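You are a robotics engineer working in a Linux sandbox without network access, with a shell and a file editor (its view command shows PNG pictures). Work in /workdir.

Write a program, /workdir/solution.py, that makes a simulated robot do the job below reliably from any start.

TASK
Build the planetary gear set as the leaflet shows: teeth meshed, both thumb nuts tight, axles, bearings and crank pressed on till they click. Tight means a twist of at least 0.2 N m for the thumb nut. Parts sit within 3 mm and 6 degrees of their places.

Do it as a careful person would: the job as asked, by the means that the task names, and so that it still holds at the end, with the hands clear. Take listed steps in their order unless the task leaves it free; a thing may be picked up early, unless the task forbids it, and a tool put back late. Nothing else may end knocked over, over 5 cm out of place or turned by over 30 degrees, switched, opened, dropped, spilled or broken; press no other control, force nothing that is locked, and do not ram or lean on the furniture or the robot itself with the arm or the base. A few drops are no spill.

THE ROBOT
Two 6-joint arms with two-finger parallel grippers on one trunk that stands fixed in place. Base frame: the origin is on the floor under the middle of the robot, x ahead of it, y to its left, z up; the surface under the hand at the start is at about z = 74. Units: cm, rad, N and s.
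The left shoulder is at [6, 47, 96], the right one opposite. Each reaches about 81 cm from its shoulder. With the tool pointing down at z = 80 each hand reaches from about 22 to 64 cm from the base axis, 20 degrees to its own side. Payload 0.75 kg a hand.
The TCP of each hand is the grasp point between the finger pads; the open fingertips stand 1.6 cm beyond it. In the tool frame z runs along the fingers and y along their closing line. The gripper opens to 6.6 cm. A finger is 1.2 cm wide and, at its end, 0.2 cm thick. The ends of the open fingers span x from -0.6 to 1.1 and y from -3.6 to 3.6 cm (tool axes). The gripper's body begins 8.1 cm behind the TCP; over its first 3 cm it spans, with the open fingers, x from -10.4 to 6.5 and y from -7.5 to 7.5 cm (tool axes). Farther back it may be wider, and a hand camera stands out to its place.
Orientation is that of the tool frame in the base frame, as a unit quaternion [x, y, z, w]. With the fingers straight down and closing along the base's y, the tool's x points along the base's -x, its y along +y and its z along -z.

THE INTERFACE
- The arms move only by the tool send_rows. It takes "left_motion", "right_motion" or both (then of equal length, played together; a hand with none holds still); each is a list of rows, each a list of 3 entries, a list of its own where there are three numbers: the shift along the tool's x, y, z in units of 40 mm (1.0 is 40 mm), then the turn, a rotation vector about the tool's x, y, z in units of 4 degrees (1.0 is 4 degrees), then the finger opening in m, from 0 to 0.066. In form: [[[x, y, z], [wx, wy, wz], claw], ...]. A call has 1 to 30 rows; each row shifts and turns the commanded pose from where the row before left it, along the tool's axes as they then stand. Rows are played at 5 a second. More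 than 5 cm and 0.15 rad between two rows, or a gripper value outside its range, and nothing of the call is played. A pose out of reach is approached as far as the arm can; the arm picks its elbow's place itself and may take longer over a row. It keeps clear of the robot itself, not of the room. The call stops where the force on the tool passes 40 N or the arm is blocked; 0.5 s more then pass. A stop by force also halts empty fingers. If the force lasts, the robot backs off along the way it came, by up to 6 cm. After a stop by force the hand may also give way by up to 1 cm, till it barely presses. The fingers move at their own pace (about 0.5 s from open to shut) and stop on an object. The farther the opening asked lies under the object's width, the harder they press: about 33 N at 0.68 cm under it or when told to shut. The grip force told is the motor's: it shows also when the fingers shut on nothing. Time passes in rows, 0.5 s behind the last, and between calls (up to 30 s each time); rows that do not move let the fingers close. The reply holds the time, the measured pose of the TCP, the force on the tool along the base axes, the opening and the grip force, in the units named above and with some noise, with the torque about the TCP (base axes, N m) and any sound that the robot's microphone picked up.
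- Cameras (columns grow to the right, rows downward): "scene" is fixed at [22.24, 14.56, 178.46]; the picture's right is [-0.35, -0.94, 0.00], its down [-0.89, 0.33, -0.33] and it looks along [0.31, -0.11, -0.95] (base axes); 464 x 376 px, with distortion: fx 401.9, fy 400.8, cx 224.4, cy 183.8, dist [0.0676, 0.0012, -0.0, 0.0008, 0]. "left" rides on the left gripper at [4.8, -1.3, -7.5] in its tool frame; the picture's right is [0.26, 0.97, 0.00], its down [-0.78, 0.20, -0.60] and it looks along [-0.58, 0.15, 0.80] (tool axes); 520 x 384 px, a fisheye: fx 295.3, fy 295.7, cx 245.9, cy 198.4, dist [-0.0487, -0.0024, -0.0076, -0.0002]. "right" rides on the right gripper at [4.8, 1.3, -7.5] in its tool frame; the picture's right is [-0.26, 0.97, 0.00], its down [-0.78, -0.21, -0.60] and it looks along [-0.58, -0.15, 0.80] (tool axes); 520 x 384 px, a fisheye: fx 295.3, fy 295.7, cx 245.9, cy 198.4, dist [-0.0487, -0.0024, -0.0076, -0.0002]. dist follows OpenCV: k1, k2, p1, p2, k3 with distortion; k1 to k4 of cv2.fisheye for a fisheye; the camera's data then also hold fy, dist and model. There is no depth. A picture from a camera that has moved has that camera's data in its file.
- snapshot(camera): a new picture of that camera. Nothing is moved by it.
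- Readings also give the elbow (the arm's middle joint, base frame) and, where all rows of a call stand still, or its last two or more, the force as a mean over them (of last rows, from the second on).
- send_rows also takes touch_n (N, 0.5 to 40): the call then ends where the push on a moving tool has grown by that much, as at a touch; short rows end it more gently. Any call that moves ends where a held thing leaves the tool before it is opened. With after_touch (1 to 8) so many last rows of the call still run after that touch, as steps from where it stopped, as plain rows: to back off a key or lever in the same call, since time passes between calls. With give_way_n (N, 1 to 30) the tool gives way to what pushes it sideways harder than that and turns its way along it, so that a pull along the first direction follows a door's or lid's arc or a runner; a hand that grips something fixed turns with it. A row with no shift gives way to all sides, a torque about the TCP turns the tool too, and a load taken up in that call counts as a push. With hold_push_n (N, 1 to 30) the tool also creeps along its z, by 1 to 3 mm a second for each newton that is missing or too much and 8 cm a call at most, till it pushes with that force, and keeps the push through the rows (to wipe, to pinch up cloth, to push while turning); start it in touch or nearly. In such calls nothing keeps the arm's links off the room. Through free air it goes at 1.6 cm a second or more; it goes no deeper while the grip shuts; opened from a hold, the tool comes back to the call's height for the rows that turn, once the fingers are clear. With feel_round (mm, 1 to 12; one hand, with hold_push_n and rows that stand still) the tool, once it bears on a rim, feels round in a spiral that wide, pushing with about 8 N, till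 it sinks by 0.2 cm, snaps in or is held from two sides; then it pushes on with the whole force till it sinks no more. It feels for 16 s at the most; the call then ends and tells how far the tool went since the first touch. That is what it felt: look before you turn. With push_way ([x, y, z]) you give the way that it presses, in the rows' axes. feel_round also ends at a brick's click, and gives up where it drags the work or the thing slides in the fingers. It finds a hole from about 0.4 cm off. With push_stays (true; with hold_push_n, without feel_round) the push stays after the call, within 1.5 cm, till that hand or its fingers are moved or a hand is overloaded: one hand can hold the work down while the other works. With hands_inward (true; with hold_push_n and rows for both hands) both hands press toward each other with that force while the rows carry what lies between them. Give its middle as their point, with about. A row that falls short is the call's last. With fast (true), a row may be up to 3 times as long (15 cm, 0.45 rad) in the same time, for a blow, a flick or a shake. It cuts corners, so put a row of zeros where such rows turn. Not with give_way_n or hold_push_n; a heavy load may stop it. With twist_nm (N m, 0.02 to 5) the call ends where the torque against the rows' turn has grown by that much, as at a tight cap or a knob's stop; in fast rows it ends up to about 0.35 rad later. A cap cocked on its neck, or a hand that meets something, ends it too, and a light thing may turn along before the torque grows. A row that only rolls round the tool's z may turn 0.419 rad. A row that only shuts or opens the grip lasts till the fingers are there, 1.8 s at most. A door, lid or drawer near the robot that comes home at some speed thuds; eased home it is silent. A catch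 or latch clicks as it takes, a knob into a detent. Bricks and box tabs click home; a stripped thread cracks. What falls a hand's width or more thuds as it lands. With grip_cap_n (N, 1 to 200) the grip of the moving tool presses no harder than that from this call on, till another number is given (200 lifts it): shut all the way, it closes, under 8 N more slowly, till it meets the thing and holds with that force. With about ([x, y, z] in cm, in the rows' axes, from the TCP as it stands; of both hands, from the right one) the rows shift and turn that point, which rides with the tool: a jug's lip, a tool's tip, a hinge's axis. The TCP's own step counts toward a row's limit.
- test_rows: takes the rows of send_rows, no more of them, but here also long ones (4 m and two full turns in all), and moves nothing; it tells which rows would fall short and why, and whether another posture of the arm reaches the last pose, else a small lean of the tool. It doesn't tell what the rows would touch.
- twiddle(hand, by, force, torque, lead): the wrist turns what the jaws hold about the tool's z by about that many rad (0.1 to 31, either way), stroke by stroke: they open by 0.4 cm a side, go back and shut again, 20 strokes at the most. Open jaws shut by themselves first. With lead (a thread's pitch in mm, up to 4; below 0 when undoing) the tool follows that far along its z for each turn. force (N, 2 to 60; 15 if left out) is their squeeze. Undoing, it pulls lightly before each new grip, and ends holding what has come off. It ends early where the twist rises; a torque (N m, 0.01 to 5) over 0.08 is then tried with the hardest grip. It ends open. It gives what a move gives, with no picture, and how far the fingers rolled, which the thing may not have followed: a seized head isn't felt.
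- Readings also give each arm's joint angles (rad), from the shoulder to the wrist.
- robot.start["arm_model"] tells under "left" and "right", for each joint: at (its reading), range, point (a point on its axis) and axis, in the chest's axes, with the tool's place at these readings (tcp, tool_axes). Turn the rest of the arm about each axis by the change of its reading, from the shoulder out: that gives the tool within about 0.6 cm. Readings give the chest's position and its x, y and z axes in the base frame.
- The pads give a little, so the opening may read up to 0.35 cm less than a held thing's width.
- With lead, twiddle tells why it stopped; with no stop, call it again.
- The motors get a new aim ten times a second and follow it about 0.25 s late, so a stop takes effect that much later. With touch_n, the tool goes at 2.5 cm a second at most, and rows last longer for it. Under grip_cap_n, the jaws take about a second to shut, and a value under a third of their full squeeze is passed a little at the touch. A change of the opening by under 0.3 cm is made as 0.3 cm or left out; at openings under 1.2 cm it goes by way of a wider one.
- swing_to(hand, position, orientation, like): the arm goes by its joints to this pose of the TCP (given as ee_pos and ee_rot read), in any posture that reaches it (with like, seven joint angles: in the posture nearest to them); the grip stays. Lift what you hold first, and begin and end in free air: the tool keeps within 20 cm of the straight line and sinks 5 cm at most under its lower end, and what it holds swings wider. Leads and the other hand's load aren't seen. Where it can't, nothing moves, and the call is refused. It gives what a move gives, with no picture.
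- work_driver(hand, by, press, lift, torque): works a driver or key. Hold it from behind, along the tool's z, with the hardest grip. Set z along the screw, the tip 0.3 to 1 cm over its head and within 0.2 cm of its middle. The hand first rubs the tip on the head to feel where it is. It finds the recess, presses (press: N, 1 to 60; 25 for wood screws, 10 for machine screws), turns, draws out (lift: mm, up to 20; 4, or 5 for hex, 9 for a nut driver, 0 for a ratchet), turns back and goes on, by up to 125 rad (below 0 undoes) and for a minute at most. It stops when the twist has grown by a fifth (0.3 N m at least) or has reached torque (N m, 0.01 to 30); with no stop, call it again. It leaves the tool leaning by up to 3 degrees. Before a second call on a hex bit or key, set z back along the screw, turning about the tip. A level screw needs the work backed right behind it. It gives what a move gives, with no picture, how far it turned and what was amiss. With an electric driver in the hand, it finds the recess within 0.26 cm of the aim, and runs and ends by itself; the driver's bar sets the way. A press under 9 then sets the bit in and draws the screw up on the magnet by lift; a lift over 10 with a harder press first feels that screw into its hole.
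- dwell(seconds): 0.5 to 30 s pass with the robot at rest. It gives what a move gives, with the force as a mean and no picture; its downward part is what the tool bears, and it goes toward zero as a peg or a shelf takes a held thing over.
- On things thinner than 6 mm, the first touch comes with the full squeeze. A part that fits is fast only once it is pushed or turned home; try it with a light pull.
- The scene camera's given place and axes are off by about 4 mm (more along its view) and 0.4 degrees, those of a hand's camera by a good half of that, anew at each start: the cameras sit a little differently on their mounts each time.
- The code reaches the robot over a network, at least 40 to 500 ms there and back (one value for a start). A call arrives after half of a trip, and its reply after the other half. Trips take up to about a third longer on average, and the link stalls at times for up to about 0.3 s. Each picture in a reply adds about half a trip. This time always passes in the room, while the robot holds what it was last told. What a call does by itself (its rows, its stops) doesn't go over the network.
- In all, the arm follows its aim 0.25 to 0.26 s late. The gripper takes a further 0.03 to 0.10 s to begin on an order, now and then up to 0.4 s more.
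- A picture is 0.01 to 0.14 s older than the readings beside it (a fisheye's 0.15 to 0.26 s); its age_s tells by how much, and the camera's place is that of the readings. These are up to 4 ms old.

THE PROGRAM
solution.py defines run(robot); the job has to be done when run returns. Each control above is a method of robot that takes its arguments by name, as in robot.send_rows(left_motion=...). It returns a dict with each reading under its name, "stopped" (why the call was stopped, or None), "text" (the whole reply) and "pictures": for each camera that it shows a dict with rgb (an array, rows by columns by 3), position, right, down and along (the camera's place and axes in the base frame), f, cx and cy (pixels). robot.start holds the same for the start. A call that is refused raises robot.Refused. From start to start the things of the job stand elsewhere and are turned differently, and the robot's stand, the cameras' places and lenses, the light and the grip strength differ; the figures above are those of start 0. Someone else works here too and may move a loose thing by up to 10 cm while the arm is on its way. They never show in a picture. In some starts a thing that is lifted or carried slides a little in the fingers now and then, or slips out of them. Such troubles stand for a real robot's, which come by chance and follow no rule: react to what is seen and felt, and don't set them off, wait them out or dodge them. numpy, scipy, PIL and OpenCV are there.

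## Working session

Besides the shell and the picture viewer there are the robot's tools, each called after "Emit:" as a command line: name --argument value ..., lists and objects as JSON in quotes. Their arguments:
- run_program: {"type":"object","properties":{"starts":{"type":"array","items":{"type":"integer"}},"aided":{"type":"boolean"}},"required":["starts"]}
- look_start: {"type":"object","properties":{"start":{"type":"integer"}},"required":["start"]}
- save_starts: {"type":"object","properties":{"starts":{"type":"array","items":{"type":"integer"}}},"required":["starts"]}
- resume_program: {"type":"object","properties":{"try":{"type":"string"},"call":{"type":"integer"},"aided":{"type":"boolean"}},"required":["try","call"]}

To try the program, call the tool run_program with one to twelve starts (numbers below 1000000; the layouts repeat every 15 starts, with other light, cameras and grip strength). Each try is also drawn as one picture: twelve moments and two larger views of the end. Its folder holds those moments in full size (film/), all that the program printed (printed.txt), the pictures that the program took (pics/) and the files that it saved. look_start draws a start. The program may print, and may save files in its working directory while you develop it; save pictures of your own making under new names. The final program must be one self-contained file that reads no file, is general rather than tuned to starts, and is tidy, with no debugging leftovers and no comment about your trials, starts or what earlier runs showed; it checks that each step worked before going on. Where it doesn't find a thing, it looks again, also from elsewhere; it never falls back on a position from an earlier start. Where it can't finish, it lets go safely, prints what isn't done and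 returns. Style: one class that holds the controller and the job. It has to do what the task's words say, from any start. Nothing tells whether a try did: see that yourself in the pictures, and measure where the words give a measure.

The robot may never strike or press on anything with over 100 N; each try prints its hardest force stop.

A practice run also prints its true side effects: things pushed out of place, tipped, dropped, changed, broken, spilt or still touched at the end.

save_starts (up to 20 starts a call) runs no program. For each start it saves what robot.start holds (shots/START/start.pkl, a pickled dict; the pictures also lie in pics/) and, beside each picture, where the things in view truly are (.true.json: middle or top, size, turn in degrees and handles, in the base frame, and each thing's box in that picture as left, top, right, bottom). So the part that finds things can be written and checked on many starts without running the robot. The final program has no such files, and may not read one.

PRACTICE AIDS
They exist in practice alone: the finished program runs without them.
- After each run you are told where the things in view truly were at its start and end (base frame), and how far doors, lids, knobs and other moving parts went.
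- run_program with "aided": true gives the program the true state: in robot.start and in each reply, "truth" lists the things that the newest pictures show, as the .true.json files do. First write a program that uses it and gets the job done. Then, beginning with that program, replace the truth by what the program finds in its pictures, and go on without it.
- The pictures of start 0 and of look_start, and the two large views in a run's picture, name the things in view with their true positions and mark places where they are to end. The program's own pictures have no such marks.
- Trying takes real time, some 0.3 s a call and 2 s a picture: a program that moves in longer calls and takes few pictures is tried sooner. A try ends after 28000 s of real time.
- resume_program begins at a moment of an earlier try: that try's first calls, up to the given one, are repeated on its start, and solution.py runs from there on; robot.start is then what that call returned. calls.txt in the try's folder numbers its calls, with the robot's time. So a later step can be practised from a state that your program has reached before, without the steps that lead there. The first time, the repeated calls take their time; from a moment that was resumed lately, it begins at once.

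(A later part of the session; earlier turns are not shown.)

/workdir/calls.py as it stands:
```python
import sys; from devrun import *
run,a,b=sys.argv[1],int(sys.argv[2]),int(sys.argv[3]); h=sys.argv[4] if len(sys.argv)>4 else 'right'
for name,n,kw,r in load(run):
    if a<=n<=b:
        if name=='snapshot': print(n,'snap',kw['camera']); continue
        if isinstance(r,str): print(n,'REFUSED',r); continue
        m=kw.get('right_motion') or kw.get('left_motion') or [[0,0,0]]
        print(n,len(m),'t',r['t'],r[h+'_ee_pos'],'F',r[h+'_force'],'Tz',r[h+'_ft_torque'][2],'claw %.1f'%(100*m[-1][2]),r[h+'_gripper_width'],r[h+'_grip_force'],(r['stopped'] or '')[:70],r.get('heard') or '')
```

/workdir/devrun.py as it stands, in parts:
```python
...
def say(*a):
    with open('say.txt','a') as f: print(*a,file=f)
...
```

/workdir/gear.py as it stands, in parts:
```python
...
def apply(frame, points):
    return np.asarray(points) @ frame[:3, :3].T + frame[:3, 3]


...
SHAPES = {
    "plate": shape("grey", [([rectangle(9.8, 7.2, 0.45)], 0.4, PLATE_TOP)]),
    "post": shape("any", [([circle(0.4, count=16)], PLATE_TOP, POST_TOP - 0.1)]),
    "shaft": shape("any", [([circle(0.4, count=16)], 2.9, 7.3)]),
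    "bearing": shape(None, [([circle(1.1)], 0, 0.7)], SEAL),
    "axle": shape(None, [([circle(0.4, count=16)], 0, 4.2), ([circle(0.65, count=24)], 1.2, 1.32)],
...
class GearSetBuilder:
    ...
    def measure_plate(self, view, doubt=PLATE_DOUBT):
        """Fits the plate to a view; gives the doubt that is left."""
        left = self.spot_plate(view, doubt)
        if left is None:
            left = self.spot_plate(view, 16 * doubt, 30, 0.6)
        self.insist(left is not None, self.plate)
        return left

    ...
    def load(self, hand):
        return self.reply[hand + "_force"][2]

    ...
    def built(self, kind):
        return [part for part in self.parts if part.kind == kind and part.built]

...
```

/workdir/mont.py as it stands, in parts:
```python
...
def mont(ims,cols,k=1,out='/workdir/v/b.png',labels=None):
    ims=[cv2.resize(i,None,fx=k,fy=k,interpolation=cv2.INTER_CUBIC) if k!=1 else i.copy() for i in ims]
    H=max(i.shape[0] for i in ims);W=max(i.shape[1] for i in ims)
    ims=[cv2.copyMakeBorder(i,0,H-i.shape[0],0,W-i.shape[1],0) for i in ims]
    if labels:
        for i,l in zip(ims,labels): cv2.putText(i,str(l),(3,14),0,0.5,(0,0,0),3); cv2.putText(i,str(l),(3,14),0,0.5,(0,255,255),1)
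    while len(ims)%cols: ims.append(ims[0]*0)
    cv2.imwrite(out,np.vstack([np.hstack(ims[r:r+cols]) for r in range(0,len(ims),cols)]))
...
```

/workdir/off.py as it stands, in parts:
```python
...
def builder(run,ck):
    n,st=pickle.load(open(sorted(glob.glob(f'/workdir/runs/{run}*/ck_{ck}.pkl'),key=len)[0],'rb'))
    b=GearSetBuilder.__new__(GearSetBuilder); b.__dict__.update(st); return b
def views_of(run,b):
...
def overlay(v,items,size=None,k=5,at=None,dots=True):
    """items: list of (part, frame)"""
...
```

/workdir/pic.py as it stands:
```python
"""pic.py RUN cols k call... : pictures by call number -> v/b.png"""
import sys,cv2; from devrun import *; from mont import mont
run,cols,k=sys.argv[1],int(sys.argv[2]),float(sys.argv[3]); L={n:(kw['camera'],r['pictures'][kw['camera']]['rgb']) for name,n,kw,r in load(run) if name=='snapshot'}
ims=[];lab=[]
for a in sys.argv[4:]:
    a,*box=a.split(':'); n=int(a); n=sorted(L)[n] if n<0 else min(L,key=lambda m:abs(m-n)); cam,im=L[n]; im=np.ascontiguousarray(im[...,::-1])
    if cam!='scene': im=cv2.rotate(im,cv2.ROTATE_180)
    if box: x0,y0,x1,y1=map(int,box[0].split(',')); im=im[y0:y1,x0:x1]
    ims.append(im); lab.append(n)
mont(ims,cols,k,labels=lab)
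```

```bash
cd /workdir && sed -n '495,524p;570,591p' runs/042_start63/say.txt | cut -c1-150; python3 calls.py 042_start63 1040 1066 | cut -c1-200; python3 pic.py 042_start63 2 1.3 940 1008 1070 -2
```

```text
===== 10 sun 896 1227
    fetch sun 6.67 stops so far: 1, the hardest at 40 N
    spot sun 0.78 62 [-4.5 -3.2 -0.5] [ 0.   0.  -1.7] 
    spot sun 0.77 50 [ 0.3  0.3 -0.8] [ 0.1 -0.   0.1] 
    gripped sun [ 1.2 -0.2  1.7] 1.64 16.0 stops so far: 1, the hardest at 40 N
    phases [-2.6  9.2 -1.2 -2.3] stops so far: 1, the hardest at 40 N
    spot plate 0.8 174 [ 0.2 -0.1 -0.6] [ 0.1 -0.1 -0.1] [0.1 0.1 0.2] 
    held sun 0.6 27 [-0.5  0.   0.1] [ 0.2 -0.6  0.4] 0.63 27 [-0.3 -0.1  0.5] [0.7 0.  0.5] 0.27 12 [ 2.3 -0.1  5.2] [-0.1  0.2 -0.9] stops so far: 1
    spot planet 0.83 24 [ 0.5  0.  -0. ] [ 0.  -0.1 13.9] 
    spot planet 0.82 65 [0.  0.1 0. ] [ 0.1 -0.2  0.2] 
    spot planet 0.78 73 [1. 0. 0.] [-0.  -0.2 32.2] 
    spot planet 1.0 11 [1.  0.5 0.1] [-0.1 -0.   3.6] 
    phases [11.8  8.6 -0.2 -2.3] stops so far: 1, the hardest at 40 N
    rub [-0.3  0.3  3.6] [-0.2  0.1 -0. ] [-2.4 -2.6  5.1] stops so far: 1, the hardest at 40 N
    rub [-0.4 -0.2  3.4] [-0.1  0.2  0. ] [-4.  -3.4  5. ] stops so far: 1, the hardest at 40 N
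    rub [-0.2 -0.4  3.3] [-0.   0.1 -0.1] [-4.3 -3.8  5.5] stops so far: 1, the hardest at 40 N
    rub [-0.  -0.5  3.1] [-0.2 -0.   0.3] [-6.6 -5.5  8.3] stops so far: 1, the hardest at 40 N
    rub [-0.4 -0.4  3. ] [-0.2  0.1 -0. ] [-4.  -3.8  4.7] stops so far: 1, the hardest at 40 N
    rub [-0.1 -0.4  2.9] [-0.  0.  0.] [-6.8 -5.3  8.2] stops so far: 1, the hardest at 40 N
    rub [-0.1 -0.3  2.8] [-0.   0.1 -0.3] [-6.9 -6.1  8.2] stops so far: 1, the hardest at 40 N
    rub [ 0.  -0.5  2.8] [-0.1 -0.1 -0. ] [-6.2 -6.3  9.1] stops so far: 1, the hardest at 40 N
    rub [-0.2 -0.4  2.8] [-0.   0.1 -0.1] [-5.3 -4.2  7.3] stops so far: 1, the hardest at 40 N
    rub [-0.9  0.9  0.6] [-0.2  0.2 -0.1] [-3.2 -2.7  0.7] stops so far: 1, the hardest at 40 N
    rub [-0.3  0.7 -0.6] [-0.  -0.1  0.2] [-4.1 -3.2  2.3] stops so far: 1, the hardest at 40 N
    rub [-0.   0.1 -2.2] [-0.  -0.1  0.5] [-4.6 -3.8  4.4] stops so far: 1, the hardest at 40 N
    entered sun True stops so far: 1, the hardest at 40 N
    spot plate 0.85 215 [0.1 0.1 0. ] [-0.   0.1  0.1] [0.1 0.1 0.3] 
    spot sun 0.59 36 [ 0.1 -0.3  1.3] [ 0.1 -0.  28.8] 
    OFF sun [0.3 0.1 1.3] stops so far: 1, the hardest at 40 N
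CHECKPOINT 10 940
===== 13 bridge 1009 1465
    fetch bridge -inf stops so far: 1, the hardest at 40 N
    pass bridge 0.0 stops so far: 1, the hardest at 40 N
    spot bridge 1.0 138 [-0.6 -1.2  0.3] [ 0.  0. -0.] 
    spot bridge 1.0 125 [-0.1  0.3  0.2] [-0.1  0.  -0.1] 
    hook [ 0.1 -0.   0.8] [-3.8  1.2  1.8] stops so far: 1, the hardest at 40 N
    draw [66.7 21.6 74.7] [ 7.1 -2.2 -0.6] stops so far: 1, the hardest at 40 N
    draw [64.3 22.4 74.5] [ 6.3 -3.3 -1.4] stops so far: 1, the hardest at 40 N
    draw [61.1 24.2 74.6] [ 6.3 -3.1 -2.6] stops so far: 1, the hardest at 40 N
    draw [57.4 25.4 74.8] [ 5.3 -2.1 -2. ] stops so far: 1, the hardest at 40 N
    draw [54.  26.8 74.9] [ 4.4 -2.5 -3. ] stops so far: 1, the hardest at 40 N
    fetch bridge -inf stops so far: 1, the hardest at 40 N
    pass bridge 5.91 stops so far: 1, the hardest at 40 N
    spot bridge 0.99 126 [ 0.5 -0.2 -1.3] [ 0.2 -0.   2.4] 
    spot bridge 0.99 125 [ 0.1 -0.1  0.3] [-0.  0. -0.] 
    gripped bridge [ 1.2 -0.4 -0.7] 3.1 0.0 stops so far: 1, the hardest at 40 N
    fetch bridge 5.93 stops so far: 1, the hardest at 40 N
    spot bridge 0.91 87 [-0.1  0.7  0.4] [-0.   0.1  0.7] 
    spot bridge 0.98 94 [-0.1  0.2  0.8] [-0.   0.2 -0. ] 
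    gripped bridge [-0.5 -1.5  0.5] 3.1 8.0 stops so far: 1, the hardest at 40 N
    STOPPED stopped in row 23 (right hand): the held thing left the tool; the commanded pose is now the measured one heard: thud, thud | stops so far:
    MISHAP the bridge slipped out of the fingers heard: thud, thud | stops so far: 1, the hardest at 40 N | stopped in row 23 (right hand): the held t
1040 4 t 1759.7 [32.07, -45.95, 96.07] F [0.1, 0.3, -0.5] Tz 0.01 claw 5.0 6.6 0.1  
1041 4 t 1761.3 [32.07, -45.95, 96.07] F [0.2, 0.5, 0.6] Tz 0.01 claw 5.0 6.6 0.1  
1042 1 t 1762.9 [32.07, -45.95, 96.07] F [0.5, -0.1, 0.0] Tz 0.01 claw 0.0 6.6 0.0  
1043 7 t 1765.1 [32.07, -45.94, 96.09] F [1.5, 0.3, -0.8] Tz -0.01 claw 0.0 6.6 0.1  
1044 5 t 1766.9 [32.07, -45.94, 96.09] F [0.6, 0.8, -1.7] Tz 0.0 claw 0.0 6.6 0.2  
1045 30 t 1773.7 [32.07, -45.94, 96.1] F [0.5, 1.2, 1.2] Tz -0.02 claw 0.0 6.6 0.1  
1046 8 t 1776.1 [32.07, -45.94, 96.1] F [0.3, 0.1, 0.4] Tz 0.0 claw 0.0 6.6 0.1  
1047 4 t 1777.7 [32.07, -45.94, 96.1] F [0.6, 0.3, 0.3] Tz 0.0 claw 0.0 6.6 0.1  
1048 4 t 1779.3 [32.07, -45.94, 96.1] F [0.2, 0.7, -0.3] Tz 0.05 claw 0.0 6.6 0.0  
1049 6 t 1781.3 [32.07, -45.95, 96.11] F [0.6, 1.2, -0.3] Tz 0.0 claw 0.0 6.6 0.0  
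1050 1 t 1782.7 [32.07, -45.95, 96.11] F [0.6, -0.2, 0.7] Tz 0.01 claw 4.2 6.6 0.0  
1051 5 t 1784.4 [32.07, -45.95, 96.11] F [0.2, 0.8, 0.6] Tz -0.01 claw 4.2 6.6 0.0  
1052 5 t 1786.2 [32.07, -45.95, 96.11] F [0.8, 0.7, 0.8] Tz 0.01 claw 4.2 6.6 0.0  
1053 28 t 1792.6 [32.07, -45.95, 96.11] F [0.6, 0.9, 0.0] Tz -0.02 claw 4.2 6.6 0.0  
1054 21 t 1797.6 [40.37, 1.35, 88.23] F [-5.2, -7.2, -0.4] Tz 0.02 claw 6.6 6.6 0.0  
1055 3 t 1799.0 [40.17, 1.57, 84.62] F [2.0, 1.2, 0.6] Tz 0.0 claw 6.6 6.6 0.1  
1056 1 t 1800.0 [40.14, 1.58, 84.57] F [0.9, 2.0, 1.2] Tz 0.01 claw 6.6 6.6 0.0  
1057 snap right
1058 5 t 1802.2 [40.68, 1.5, 77.28] F [-4.2, -6.3, 1.7] Tz 0.0 claw 5.0 4.99 0.0  
1059 1 t 1803.2 [40.7, 1.52, 77.29] F [-3.9, -6.5, 1.6] Tz -0.03 claw 5.0 4.99 0.0  
1060 snap right
1061 4 t 1805.2 [41.06, 1.7, 77.02] F [-1.4, -1.6, 1.0] Tz -0.04 claw 5.0 4.99 0.0  
1062 4 t 1806.9 [40.79, 1.33, 76.34] F [-0.3, -0.5, 1.6] Tz 0.0 claw 5.0 4.99 0.2  
1063 4 t 1808.5 [41.03, 1.66, 76.2] F [2.3, 2.4, -0.4] Tz 0.03 claw 5.0 4.99 0.0  
1064 4 t 1810.1 [40.79, 1.36, 76.17] F [-1.6, -2.6, 0.8] Tz 0.03 claw 5.0 4.99 0.0  
1065 4 t 1811.7 [40.94, 1.66, 76.16] F [1.4, 1.5, 0.3] Tz -0.03 claw 5.0 4.99 0.0  
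1066 1 t 1813.4 [40.89, 1.68, 76.14] F [-2.3, -1.6, 0.5] Tz -0.04 claw 0.0 3.1 32.6  
```

View /workdir/v/b.png

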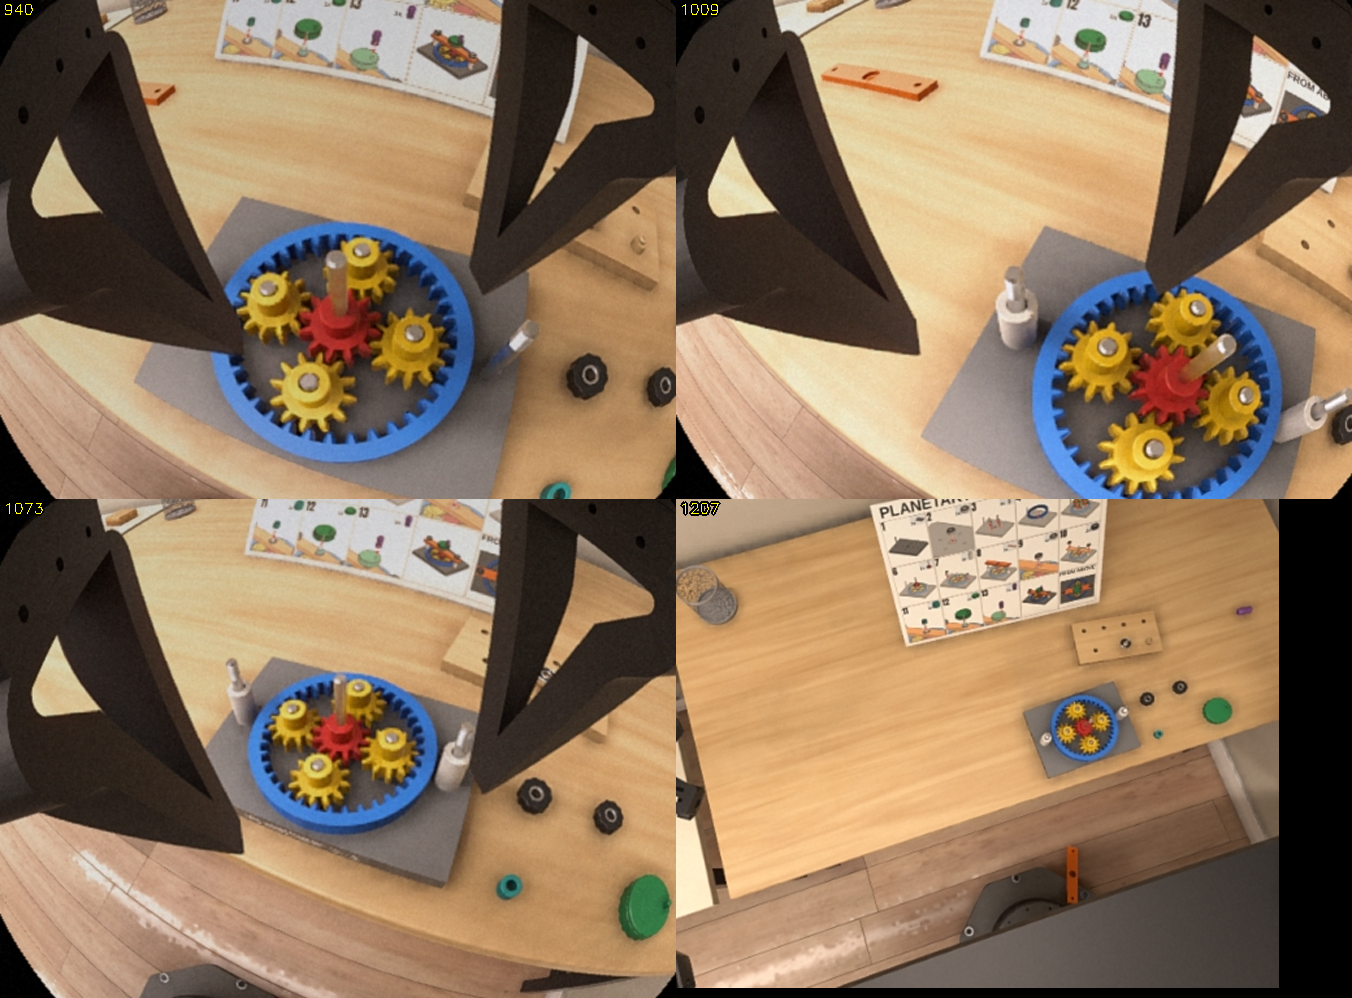

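```bash
cd /workdir && python3 calls.py 042_start63 912 940 | cut -c1-160; for r in runs/04[12]_start*; do echo $r $(awk '/===== 10 sun/,/===== 11/' $r/say.txt | grep -c rub) $(awk '/===== 10 sun/,/===== 11/' $r/say.txt | grep "spot sun\|OFF" | tail -2 | cut -c1-60); done
```

```text
912 1 t 1560.7 [63.26, -25.88, 78.54] F [0.0, -0.7, 1.9] Tz 0.01 claw 0.0 1.64 33.3  
913 7 t 1562.9 [62.97, -26.0, 80.28] F [1.8, 0.4, -3.7] Tz 0.02 claw 0.0 1.64 33.4  
914 4 t 1564.5 [62.69, -26.09, 87.96] F [1.1, 0.7, -3.3] Tz 0.04 claw 0.0 1.64 33.1  
915 1 t 1565.6 [62.69, -26.11, 88.71] F [-0.1, -0.1, -2.5] Tz -0.03 claw 0.0 1.64 32.6  
916 9 t 1568.2 [48.55, -17.38, 89.25] F [5.5, 3.6, -1.0] Tz -0.02 claw 0.0 1.64 32.9  
917 4 t 1570.0 [48.25, -17.22, 83.53] F [0.4, 0.3, 0.8] Tz 0.03 claw 0.0 1.64 33.6  
918 1 t 1571.0 [48.2, -17.23, 83.45] F [-0.6, -0.7, 0.9] Tz 0.0 claw 0.0 1.64 33.4  
919 snap right
920 5 t 1573.5 [48.21, -17.48, 80.37] F [-1.1, 0.7, 1.1] Tz 0.03 claw 0.0 1.64 32.5  
921 4 t 1575.0 [48.25, -17.37, 80.07] F [-2.4, -2.6, 5.1] Tz -0.05 claw 0.0 1.64 32.2  
922 4 t 1576.6 [48.28, -17.42, 80.05] F [-4.0, -3.4, 5.0] Tz -0.01 claw 0.0 1.64 32.7  
923 4 t 1578.2 [48.3, -17.43, 80.04] F [-4.3, -3.8, 5.5] Tz 0.01 claw 0.0 1.64 32.4  
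924 4 t 1579.8 [48.31, -17.42, 80.02] F [-6.6, -5.5, 8.3] Tz 0.04 claw 0.0 1.64 33.0  
925 4 t 1581.4 [48.28, -17.43, 80.01] F [-4.0, -3.8, 4.7] Tz 0.02 claw 0.0 1.64 33.2  
926 4 t 1583.0 [48.3, -17.43, 80.0] F [-6.8, -5.3, 8.2] Tz 0.06 claw 0.0 1.64 33.1  
927 4 t 1584.6 [48.3, -17.42, 79.99] F [-6.9, -6.1, 8.2] Tz 0.03 claw 0.0 1.64 32.7  
928 4 t 1586.2 [48.31, -17.42, 79.99] F [-6.2, -6.3, 9.1] Tz 0.01 claw 0.0 1.64 33.0  
929 4 t 1587.7 [48.3, -17.43, 79.99] F [-5.3, -4.2, 7.3] Tz 0.0 claw 0.0 1.64 33.1  
930 4 t 1589.3 [48.17, -17.35, 79.77] F [-3.2, -2.7, 0.7] Tz -0.02 claw 0.0 1.64 32.5  
931 4 t 1591.0 [48.21, -17.35, 79.65] F [-4.1, -3.2, 2.3] Tz 0.05 claw 0.0 1.64 32.9  
932 4 t 1592.6 [48.27, -17.38, 79.48] F [-4.6, -3.8, 4.4] Tz 0.06 claw 0.0 1.64 33.2  
933 6 t 1594.6 [48.27, -17.38, 79.48] F [-0.2, -0.9, 7.3] Tz 0.0 claw 0.0 1.64 33.1  
934 6 t 1596.5 [48.24, -17.39, 79.52] F [-3.7, -3.2, -0.4] Tz 0.01 claw 0.0 1.64 32.9  
935 1 t 1597.7 [48.35, -17.31, 79.65] F [-2.4, -1.4, 0.3] Tz 0.06 claw 2.8 2.85 0.0  
936 5 t 1599.5 [48.42, -17.24, 81.96] F [-0.7, 0.3, -2.6] Tz -0.01 claw 2.8 2.85 0.1  
937 3 t 1600.9 [48.53, -17.18, 86.49] F [0.2, -0.6, -2.6] Tz -0.02 claw 2.8 2.85 0.0  
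938 5 t 1602.7 [45.93, -19.01, 87.0] F [-3.6, -1.9, -0.8] Tz -0.01 claw 6.6 6.6 0.0  
939 1 t 1603.7 [45.98, -19.04, 86.96] F [-4.6, -2.4, -0.3] Tz -0.01 claw 6.6 6.6 0.2  
940 snap right
runs/041_start1 0
runs/041_start11 5 spot sun 0.69 41 [-0.1 0. -1.4] [-0. -0. 30.5] OFF sun [ 0. -0.1 -1.4]
runs/041_start12 3 spot sun 0.65 40 [ 0. -0. -0.8] [ 0. -0.1 1.1] OFF sun [ 0. 0. -0.8]
runs/041_start14 3 spot sun 0.64 42 [ 0. -0.2 -0.3] [-0.1 -0. 30.6] OFF sun [ 0.2 0.1 -0.3] stops so far: 1, the hardest at
runs/041_start2 2 spot sun 0.62 39 [-0. -0.1 -0.2] [-0. -0.1 0.6] OFF sun [ 0.1 0. -0.2]
runs/041_start20 6 spot sun 0.63 42 [-0.1 -0.1 -0.2] [ 0. -0.1 0.6] OFF sun [ 0.1 -0.1 -0.2]
runs/041_start3 6 spot sun 0.73 45 [ 0.1 -0.1 -1. ] [0. 0. 0.8] OFF sun [ 0.1 0.1 -1. ]
runs/041_start4 3 spot sun 0.6 30 [-0.2 0.3 -2. ] [-0.1 -0.1 0.3] OFF sun [-0.4 0. -2. ]
runs/041_start6 3 spot sun 0.63 31 [ 0.1 -0.3 -1.4] [-0. 0. 0.8] OFF sun [ 0.3 -0. -1.4]
runs/041_start7 4 spot sun 0.63 42 [-0.1 0.1 -0.7] [ 0. -0.1 0.2] OFF sun [-0.1 0. -0.7]
runs/041_start8 33 spot sun 0.63 39 [-0.1 -0. -0.8] [0. 0. 1.1] OFF sun [ 0. -0.1 -0.8]
runs/042_start30 7 spot sun 0.56 36 [ 0.1 -0.1 -0.7] [0. 0. 0.2] OFF sun [ 0.1 0.1 -0.7]
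runs/042_start31 5 spot sun 0.63 39 [-0.1 -0. -1.2] [-0. -0. 0.5] OFF sun [ 0. -0.1 -1.2]
runs/042_start33 3 spot sun 0.7 40 [ 0. -0.1 -0.5] [-0. -0.1 30.4] OFF sun [ 0.1 0. -0.5]
runs/042_start37 2 spot sun 0.66 42 [ 0.1 0.1 -0.9] [0. 0. 0.1] OFF sun [-0. 0.1 -0.9]
runs/042_start39 4 spot sun 0.66 42 [ 0.1 -0.1 -0.7] [-0. -0. 31.4] OFF sun [ 0.1 0.1 -0.7]
runs/042_start40 2 spot sun 0.63 39 [-0. -0.2 -0.3] [-0.1 0. 0. ] OFF sun [ 0.2 -0.1 -0.3]
runs/042_start42 0
runs/042_start48 4 spot sun 0.64 41 [-0.1 0.1 -0.7] [ 0. -0.2 30.6] OFF sun [-0.1 -0. -0.7]
runs/042_start51 3 spot sun 0.62 31 [-0.1 0.1 -0.4] [-0. 0. 0.9] OFF sun [-0.1 -0.1 -0.4]
runs/042_start57 4 spot sun 0.6 36 [ 0.1 -0.2 -0.5] [ 0. -0. 0.8] OFF sun [ 0.1 0.1 -0.6]
runs/042_start63 12 spot sun 0.59 36 [ 0.1 -0.3 1.3] [ 0.1 -0. 28.8] OFF sun [0.3 0.1 1.3] stops so far: 1, the hardest at 40
runs/042_start78 5 spot sun 0.61 38 [-0.2 0.2 -0.6] [-0. -0. -3.5] OFF sun [-0.1 -0.3 -0.6]
```

```bash
cd /workdir && for r in runs/042_start{31,33,37,39,40}; do echo $r; awk '/===== 10 sun/,/===== 11/' $r/say.txt | grep "rub\|phases\|held" | cut -c1-120; done; python3 calls.py 042_start63 1066 1072 | cut -c1-200
```

```text
runs/042_start31
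    phases [ 2.5  2.  -2.8 -3.2] 
    held sun 0.72 36 [-0.1 -0.   0.4] [0.4 0.4 0.2] 0.73 37 [-0.2 -0.1  0.6] [0.5 0.4 0.2] 0.73 38 [-0.4 -0.1  0.9] [0.6
    phases [ 0.8  1.6 -1.7 -3.2] 
    rub [-1.7  1.2  3.6] [ 0.1 -0.1 -0.2] [0.7 0.6 2.4] 
    rub [-1.7  0.2 -0.5] [ 0.4 -0.1  0.3] [-2.6 -2.7  1.1] 
    rub [ 0.1 -0.8 -1. ] [ 0.3 -0.4 -0.5] [-1.5 -0.9  1.5] 
    rub [ 0.2 -0.2 -1.5] [ 0.3 -0.5  0.2] [-4.1 -3.4  5.7] 
    rub [-1.4  0.1 -4.2] [ 0.  -0.1  0.3] [-1.4 -1.8  1.6] 
runs/042_start33
    phases [ 0.3 -0.6  2.9 -0.6] 
    held sun 0.71 32 [-0.2  0.3 -0.2] [0.6 0.  0.4] 0.71 32 [-0.2  0.2  0.1] [0.4 0.4 0.4] 0.2 10 [1.8 0.  6. ] [0.1 0.5
    phases [-0.8 -4.9  5.4 -0.6] 
    rub [-2.4 -0.2  0.8] [-0.2  0.3 -0. ] [-0.4 -0.6  1.5] 
    rub [ 1.  -0.8 -0.6] [ 0.3 -0.2 -0.2] [-2.   0.3  1.1] 
    rub [-0.2  0.2 -2.7] [0.1 0.  0.3] [-1.8 -1.7  2.7] 
runs/042_start37
    phases [ 1.2 -0.8  1.4  0. ] 
    held sun 0.62 28 [-0.3  0.2 -0. ] [ 0.2  0.2 -0.2] 0.67 30 [-0.2  0.2  0.2] [ 0.2  0.5 -0.1] 0.16 8 [1.9 0.2 5. ] [ 
    phases [ 1.8 -3.5  5.1  0. ] 
    rub [-2.8  0.   1.4] [-0.1  0.4  0.3] [-1.8 -0.9  1.7] 
    rub [-0.4 -0.3 -3.1] [ 0.3  0.1 -0.3] [-1.7 -1.7  1.7] 
runs/042_start39
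    phases [0.8 3.3 5.7 0.3] 
    held sun 0.7 33 [ 0.1 -0.1  0.6] [ 1.  -0.   0.3] 0.7 32 [ 0.1 -0.1  0.9] [0.9 0.3 0.2] 0.71 34 [ 0.1 -0.1  1.1] [0.
    phases [-0.9  3.7  5.7  1.6] 
    rub [2.9 0.1 5. ] [ 0.1  0.3 -0.2] [0.2 0.7 1. ] 
    rub [-2.2  0.2  1.3] [-0.4  1.4  0.3] [-1.7 -1.2  1. ] 
    rub [ 1.1 -0.6  0. ] [-0.1  0.8 -0.7] [-1.8 -0.9  1.4] 
    rub [-0.9  0.3 -2.7] [-0.3  1.2  0.3] [-1.1 -0.5  1.1] 
runs/042_start40
    phases [-2.1 -2.2  1.4 -7.6] 
    held sun 0.73 38 [-0.1 -0.1  0.5] [ 0.4  0.5 -0.3] 0.71 37 [-0.2 -0.1  0.9] [ 0.3  0.6 -0.3] 0.69 36 [-0.3 -0.1  1.1
    phases [-1.4 -3.6  1.4 -7.6] 
    rub [-3.1 -0.9  0.6] [-0.6  0.7 -0.1] [-3.2 -2.2  1.2] 
    rub [-0.4 -0.1 -2.4] [-0.3  0.2 -0.1] [-1.7 -0.8  1. ] 
1066 1 t 1813.4 [40.89, 1.68, 76.14] F [-2.3, -1.6, 0.5] Tz -0.04 claw 0.0 3.1 32.6  
1067 7 t 1815.6 [40.76, 1.41, 78.18] F [2.7, 3.1, -2.2] Tz 0.01 claw 0.0 3.1 33.3  
1068 5 t 1817.5 [40.64, 1.35, 88.28] F [-0.1, -0.1, -2.6] Tz 0.01 claw 0.0 3.1 32.6  
1069 29 t 1823.2 [42.06, -19.4, 88.92] F [-1.3, -0.9, -0.9] Tz 0.03 claw 0.0 0.0 24.4 stopped in row 23 (right hand): the held thing left the tool; the comm thud, thud
1070 3 t 1824.6 [41.82, -19.98, 91.0] F [0.5, 0.2, -2.7] Tz -0.04 claw 0.0 0.0 24.6  
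1071 12 t 1827.8 [38.3, -22.47, 90.92] F [3.0, 2.1, -1.1] Tz -0.02 claw 6.6 6.6 0.0  
1072 1 t 1828.8 [38.28, -22.48, 90.93] F [3.7, 2.7, 0.3] Tz -0.03 claw 6.6 6.6 0.0  
```

```bash
cd /workdir && cat > t5.py <<'E'
from off import *
import sys
ims=[]
for run,ck,calls in (('042_start63','10',[940]),('042_start63','12',[1009,1073]),('042_start31','10',[0]),('042_start33','10',[0]),('042_start30','10',[0])):
    for c in calls:
        b=builder(run,ck); b.trace=lambda *a:None
        n=pickle.load(open(f'runs/{run}/ck_{ck}.pkl','rb'))[0]
        V=[v for v in views_of(run,b) if v.__defaults__[3]==(c or n)]
        v=V[0](); b.measure_plate(v)
        sun=b.built('sun')[0]
        ims.append(overlay(v,[(SHAPES['sun'],sun.frame),(SHAPES['shaft'],sun.frame)],size=70,at=apply(sun.frame,[0,0,4])))
mont(ims,3,1)
E
python3 t5.py
```

```text
(no output)
```

View /workdir/v/b.png

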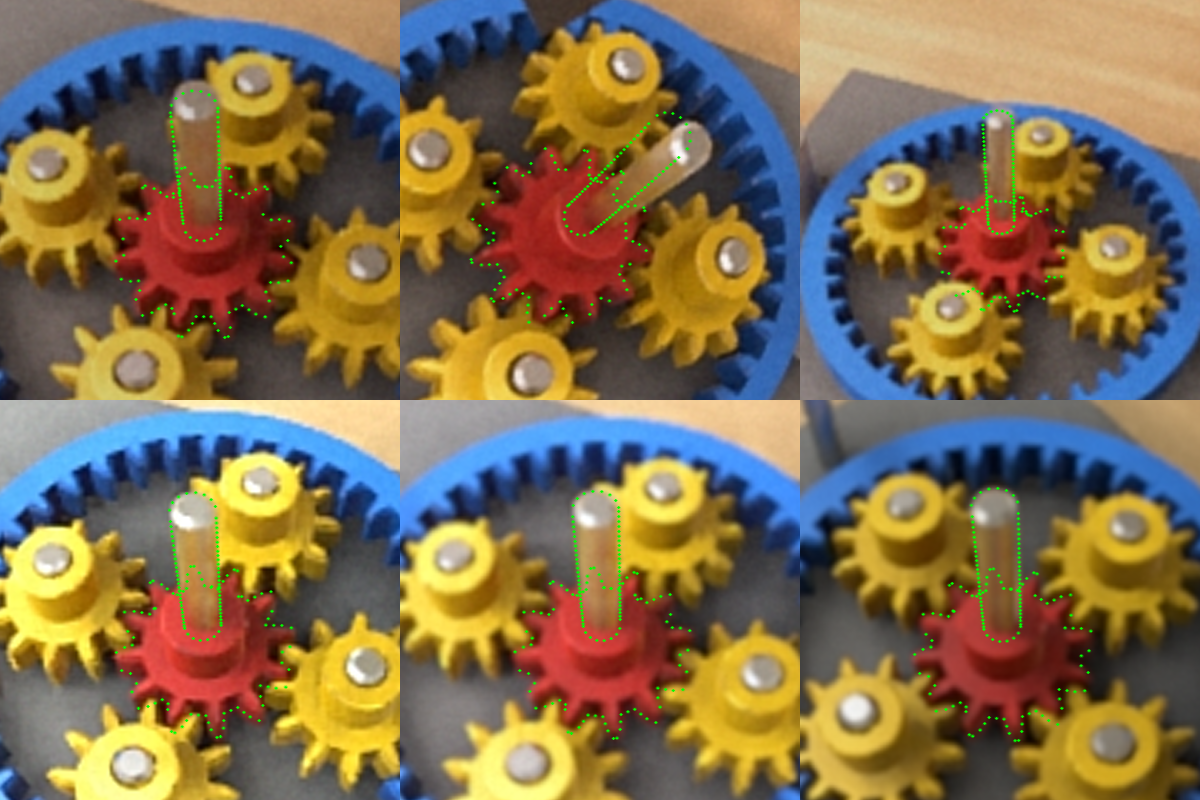

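```bash
cd /workdir && cat > t6.py <<'E'
from off import *
import sys,re,os
kind,ck=sys.argv[1],sys.argv[2]
for d in sorted(glob.glob('runs/04[12]_start*')):
    run=d[5:]
    if not os.path.exists(f'{d}/ck_{ck}.pkl'): continue
    n=pickle.load(open(f'{d}/ck_{ck}.pkl','rb'))[0]
    txt=open(f'{d}/say.txt').read(); sec=txt.split(f'===== {ck} {kind}')[1].split('=====')[0]
    last=[l for l in sec.split('\n') if 'rub [' in l][-1]; z=float(re.findall(r'\[([^\]]*)\]',last)[0].split()[2])
    f=open(f'{d}/log.pkl','rb'); L=[]
    while True:
        try: e=pickle.load(f)
        except EOFError: break
        if n-25<e[1]<=n and e[0]=='send_rows': L.append((e[1],e[2]['right_motion'][-1][2] if 'right_motion' in e[2] else None,e[3]['right_ee_pos'][2],e[3]['right_force'][2]))
    k=max(i for i,l in enumerate(L) if l[1]==0)
    print(run,'rub',z,'push',round(z+10*(L[k-1][2]-L[k-2][2]),1),L[k-1][3])
E
python3 t6.py sun 10; python3 t6.py bearing 14 | head -0; for r in runs/04[12]_start*; do echo $r $(awk '/===== 14 b/,/===== 15/' $r/say.txt | grep "slide\|pressed" | cut -c1-45| tail -3) "|" $(awk '/===== 14 b/,/===== 15/' $r/say.txt | grep "press " | sed -n '1p;$p' | cut -c1-50); done
```

```text
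041_start11 rub -2.5 push -5.7 1.7
041_start12 rub -2.5 push -4.2 1.9
041_start14 rub -2.7 push -5.1 2.9
041_start2 rub -2.9 push -4.9 2.5
041_start20 rub -4.4 push -5.9 5.9
041_start3 rub -2.4 push -4.7 1.2
041_start4 rub -2.6 push -4.7 2.3
041_start6 rub -3.0 push -3.9 2.3
041_start7 rub -2.0 push -2.8 4.6
041_start8 rub -2.5 push -2.8 6.7
042_start30 rub -2.1 push -4.6 1.2
042_start31 rub -4.2 push -6.0 1.6
042_start33 rub -2.7 push -4.6 2.3
042_start37 rub -3.1 push -6.6 6.8
042_start39 rub -2.7 push -4.9 2.3
042_start40 rub -2.4 push -3.6 4.8
042_start48 rub -3.6 push -5.0 2.8
042_start51 rub -3.5 push -6.4 2.5
042_start57 rub -3.2 push -5.2 3.3
042_start63 rub -2.2 push -2.2 7.3
042_start78 rub -2.2 push -3.8 2.8
runs/041_start1 |
runs/041_start11 slide [1.9 1.2 2.1] [-0.3 -0.4 7.7] slide [2.1 1.4 2.1] [-1.9 -1.8 5. ] pressed [-0.9 0.5 0.9] 1.38 | press 8 80.35 [0.5 0. 4.8] False press 20 80.2 [ 1.9 0.7 18.1] True heard: sna
runs/041_start12 slide [2.9 0.5 2.7] [-0.7 0.3 1. ] slide [3.4 0.9 2.5] [-0.1 0.1 3.2] pressed [-1.7 -0.6 -0.2] 1.32 | press 8 80.34 [-0.2 -0.1 4.4] False press 32 80.23 [ 2.9 1.3 24. ] True heard: sn
runs/041_start14 slide [ 1.1 2. 10.2] [ 1.5 -0.2 1.5] s slide [0.8 2. 0.8] [ 1.3 -0.2 6.6] stop pressed [-2.6 -2.8 0.2] 1.39 stops so fa | press 8 80.32 [-1.9 -2.1 4.7] False stops so press 32 80.19 [-1.6 0. 22.8] True heard: sn
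runs/041_start2 |
runs/041_start20 slide [ 2.7 -1.1 2.5] [-1. -0.4 9.4] slide [ 3. -1. 2.6] [-1.6 -0.6 8.5] pressed [-2.3 -2.8 0.3] 1.35 | press 8 80.44 [-0.9 0.4 5.7] False press 20 80.33 [ 3.4 2.4 16.3] True heard: sn
runs/041_start3 slide [-0.3 0.5 11.7] [1.1 1.5 1.6] slide [-0.3 0.7 0.9] [1.2 0.9 1.8] pressed [-0.7 -1.4 -0.1] 1.35 | press 8 80.36 [1.2 1. 6.6] False press 32 80.22 [-1.2 -0.9 23.5] True heard: sn
runs/041_start4 |
runs/041_start6 slide [ 1.1 -2.2 2.8] [1.1 0.2 1.9] slide [ 0.1 -3. 2.4] [-0.5 0.9 5.1] pressed [-3.6 -1.4 -0.1] 1.36 | press 8 80.39 [-1.2 -0.3 6.8] False press 26 80.27 [ 3.4 2.2 18.1] True heard: sn
runs/041_start7 slide [0.5 0.5 9.9] [0.2 0.4 1.4] slide [ 0.9 1.1 -0.6] [-1.3 -1.2 7.2] pressed [-0.5 -0.1 -0.2] 1.33 | press 8 80.34 [-2.2 -2.4 4.3] False press 26 80.21 [-0.3 -0.3 19.5] True heard: sn
runs/041_start8 slide [ 0. -0. 11.5] [0.1 0.3 2.3] slide [-0.5 0.2 0.3] [1. 1.5 1.1] pressed [-1.5 -2. -0.9] 1.34 | press 8 80.41 [-1.5 0.1 4.3] False press 32 80.29 [-0.3 -0.9 23.9] True heard: sn
runs/042_start30 slide [1.1 1.1 2.8] [ 1. -0.9 6.6] pressed [0.7 0.3 6. ] 1.36 pressed [2.1 0.5 5.8] 1.39 stops so far: | press 8 80.82 [ 0.4 0.3 19.2] False press 44 80.83 [-2. -0.8 3.1] False stops so
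runs/042_start31 slide [0.7 1.6 2.3] [-1.2 -0.5 5.7] slide [1.3 1.7 2. ] [-0.6 -0.7 6.6] pressed [ 0.4 -0.1 3.1] 1.34 | press 8 80.35 [ 0.8 -0.5 6.2] False press 26 80.22 [-0.9 -0.1 20.1] True heard: sn
runs/042_start33 slide [ 1.1 -0.1 2.5] [1. 0.8 4.6] slide [ 1. -0.4 2.1] [-1.5 -0.4 6.3] pressed [-3. -1.2 -0.4] 1.34 | press 8 80.34 [ 0.8 -0.3 4.3] False press 20 80.2 [ 2.3 0.4 17.3] True heard: sna
runs/042_start37 slide [-0.8 -1.3 2.4] [ 0.5 -0.2 4.6] slide [-1.4 -1.7 2.2] [2.4 2. 6. ] pressed [-3.4 -2.9 -0.5] 1.41 | press 8 80.35 [2.4 1.9 7.9] False press 32 80.19 [ 1.8 0.8 26.7] True heard: sn
runs/042_start39 slide [-0.6 0.7 1.9] [-1.2 -0.8 3.2] slide [-1.7 -0.2 -0.7] [ 0.6 -0.8 2.3] pressed [-2. -1.3 0.4] 1.35 | press 8 80.35 [-0.2 -0.4 6.5] False press 26 80.24 [ 2.4 0.7 19.1] True heard: sn
runs/042_start40 slide [0.9 1.5 3.2] [ 0.7 -0.3 6.1] slide [0.8 1.5 3.1] [1.4 2.5 7.6] pressed [-1.1 -0.5 -0.7] 1.34 | press 8 80.32 [3. 1.5 6.9] False press 26 80.17 [ 3.5 3.5 22.5] True heard: sn
runs/042_start42 |
runs/042_start48 slide [1. 1.3 2.2] [0.6 0.3 0.1] slide [1.4 1.2 0.4] [3. 1. 1.8] pressed [-1.4 -2.7 1.6] 1.36 | press 8 80.35 [1.5 1.6 6.3] False press 26 80.2 [-0.2 -0.1 18.8] True heard: sna
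runs/042_start51 slide [0.9 0.5 1.3] [-2.1 -0.7 0.6] slide [-0.7 0.6 -1.4] [2.8 1.8 4.1] pressed [-0.8 -0.1 -0.8] 1.34 | press 8 80.41 [2.2 0.9 4.5] False press 26 80.29 [ 0.8 1.3 19.3] True heard: sn
runs/042_start57 slide [2.4 1.1 3.4] [0.1 0.4 4.7] slide [2.4 1.1 3.3] [-1.8 -1.6 7. ] pressed [-1.3 -0.9 0.4] 1.33 | press 8 80.34 [ 0.4 -0.8 5.1] False press 32 80.23 [ 3.8 1.1 26.9] True heard: sn
runs/042_start63 |
runs/042_start78 slide [ 1. -0.4 1.5] [0.9 0.3 2.6] slide [-0.4 -1.2 0.2] [0.4 0.6 2.3] pressed [2.6 1.7 1.5] 1.34 | press 8 80.34 [0.5 0.7 4.5] False press 20 80.19 [-0.4 -0.3 17.2] True heard: snException ignored on flushing sys.stdout:
BrokenPipeError: [Errno 32] Broken pipe
```

```bash
cd /workdir && cat > t7.py <<'E'
import glob,pickle,re,numpy as np,os
for d in sorted(glob.glob('runs/0[34][0-9]_start*')):
    if d[5:8] in('039',) or not os.path.exists(d+'/log.pkl') or not os.path.exists(d+'/say.txt'): continue
    txt=open(d+'/say.txt').read()
    if 'held thing left' not in txt: continue
    ev=[]; lines=txt.split('\n')
    for i,l in enumerate(lines):
        if 'MISHAP' in l and 'slipped' in l:
            nx=[m for m in lines[i+1:i+40] if 'checked' in m or 'MISHAP' in m or '=====' in m]
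            nx=[m for m in nx[:next((k for k,m in enumerate(nx) if 'checked' not in m),99)]]
            ev.append((l.split()[2],' '.join(nx[-1].split())[:70] if nx else ''))
    f=open(d+'/log.pkl','rb'); k=0; tg=None
    while True:
        try: name,n,kw,r=pickle.load(f)
        except EOFError: break
        if name!='send_rows' or isinstance(r,str): continue
        h='left' if 'left_motion' in kw else 'right'
        if len(kw[h+'_motion'])==1 and kw[h+'_motion'][0][2]==0 and (tg is None or not shut): tg=(r['t'],n,r[h+'_ee_pos'])
        shut=kw[h+'_motion'][-1][2]==0
        if r['stopped'] and 'held thing' in r['stopped']:
            print(d[5:],h,n,'calls',n-tg[1],'dt',round(r['t']-tg[0],1),'from',np.round(tg[2]),'at',np.round(r[h+'_ee_pos'],1),r.get('heard'),ev[k] if k<len(ev) else ''); k+=1
E
python3 t7.py
```

```text
033_start0 right 140 calls 1 dt 6.2 from [ 62. -16.  79.] at [ 51.3 -24.7  79.3] None 
037_start3 right 183 calls 7 dt 11.6 from [ 63. -37.  78.] at [ 47.8 -17.8  78.7] None ('bearing', '')
037_start3 right 244 calls 4 dt 10.5 from [ 67. -38.  78.] at [ 47.1 -21.8  80.9] None ('axle', '')
038_start20 right 129 calls 2 dt 4.2 from [ 58. -25.  77.] at [ 57.2 -25.   87.9] None ('sleeve', '')
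038_start9 right 1152 calls 2 dt 3.7 from [ 46. -40.  76.] at [ 46.6 -39.7  88.3] None ('crank', '')
040_start14 right 82 calls 4 dt 8.6 from [ 49. -21.  76.] at [ 53.2 -44.7  78.3] None ('nut', 'checked nut 0.89 [ 53.1 -45. 73.7] [-0. 0.1 10. ]')
041_start3 left 592 calls 2 dt 3.8 from [48. 37. 77.] at [48.2 37.  88.8] thud ('planet', 'checked planet 0.87 [48.4 36.9 73.8] [-0.2 0. 10. ]')
042_start30 left 837 calls 2 dt 4.0 from [53. 26. 76.] at [52.3 26.3 88.4] None ('bridge', 'checked bridge 0.93 [54.8 26.1 73.9] [ 0. -0. 10.]')
042_start39 right 876 calls 2 dt 3.8 from [ 66. -44.  78.] at [ 64.9 -43.8  87.9] None ('bearing', 'checked bearing 0.86 [ 62.1 -47.2 73.9] [ 0.1 -0.1 10. ]')
042_start48 right 1381 calls 16 dt 24.4 from [ 65. -49.  77.] at [ 44.8 -21.9  85.3] None ('knob', 'checked knob 0.82 [ 46.2 -21.1 83.3] [-0. 0. 10.]')
042_start51 left 456 calls 2 dt 3.6 from [51. 20. 76.] at [51.  19.5 88.4] None ('ring', 'checked ring 0.89 [51.1 17.9 74. ] [-0. -0. 10.]')
042_start63 right 348 calls 4 dt 10.6 from [ 68. -25.  78.] at [ 44.8 -17.7  80.9] None ('axle', 'checked axle 0.63 [ 45.3 -16.3 76.5] [ 3.7 9.2 -1.1]')
042_start63 left 553 calls 2 dt 3.9 from [45. 11. 76.] at [45.2 11.  88.5] thud ('ring', 'checked ring 0.89 [50.1 13.5 73.9] [ 0. -0. 10.] stops so far: 1, the ')
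042_start63 right 1069 calls 3 dt 9.8 from [41.  2. 76.] at [ 42.1 -19.4  88.9] thud, thud ('bridge', '')
```

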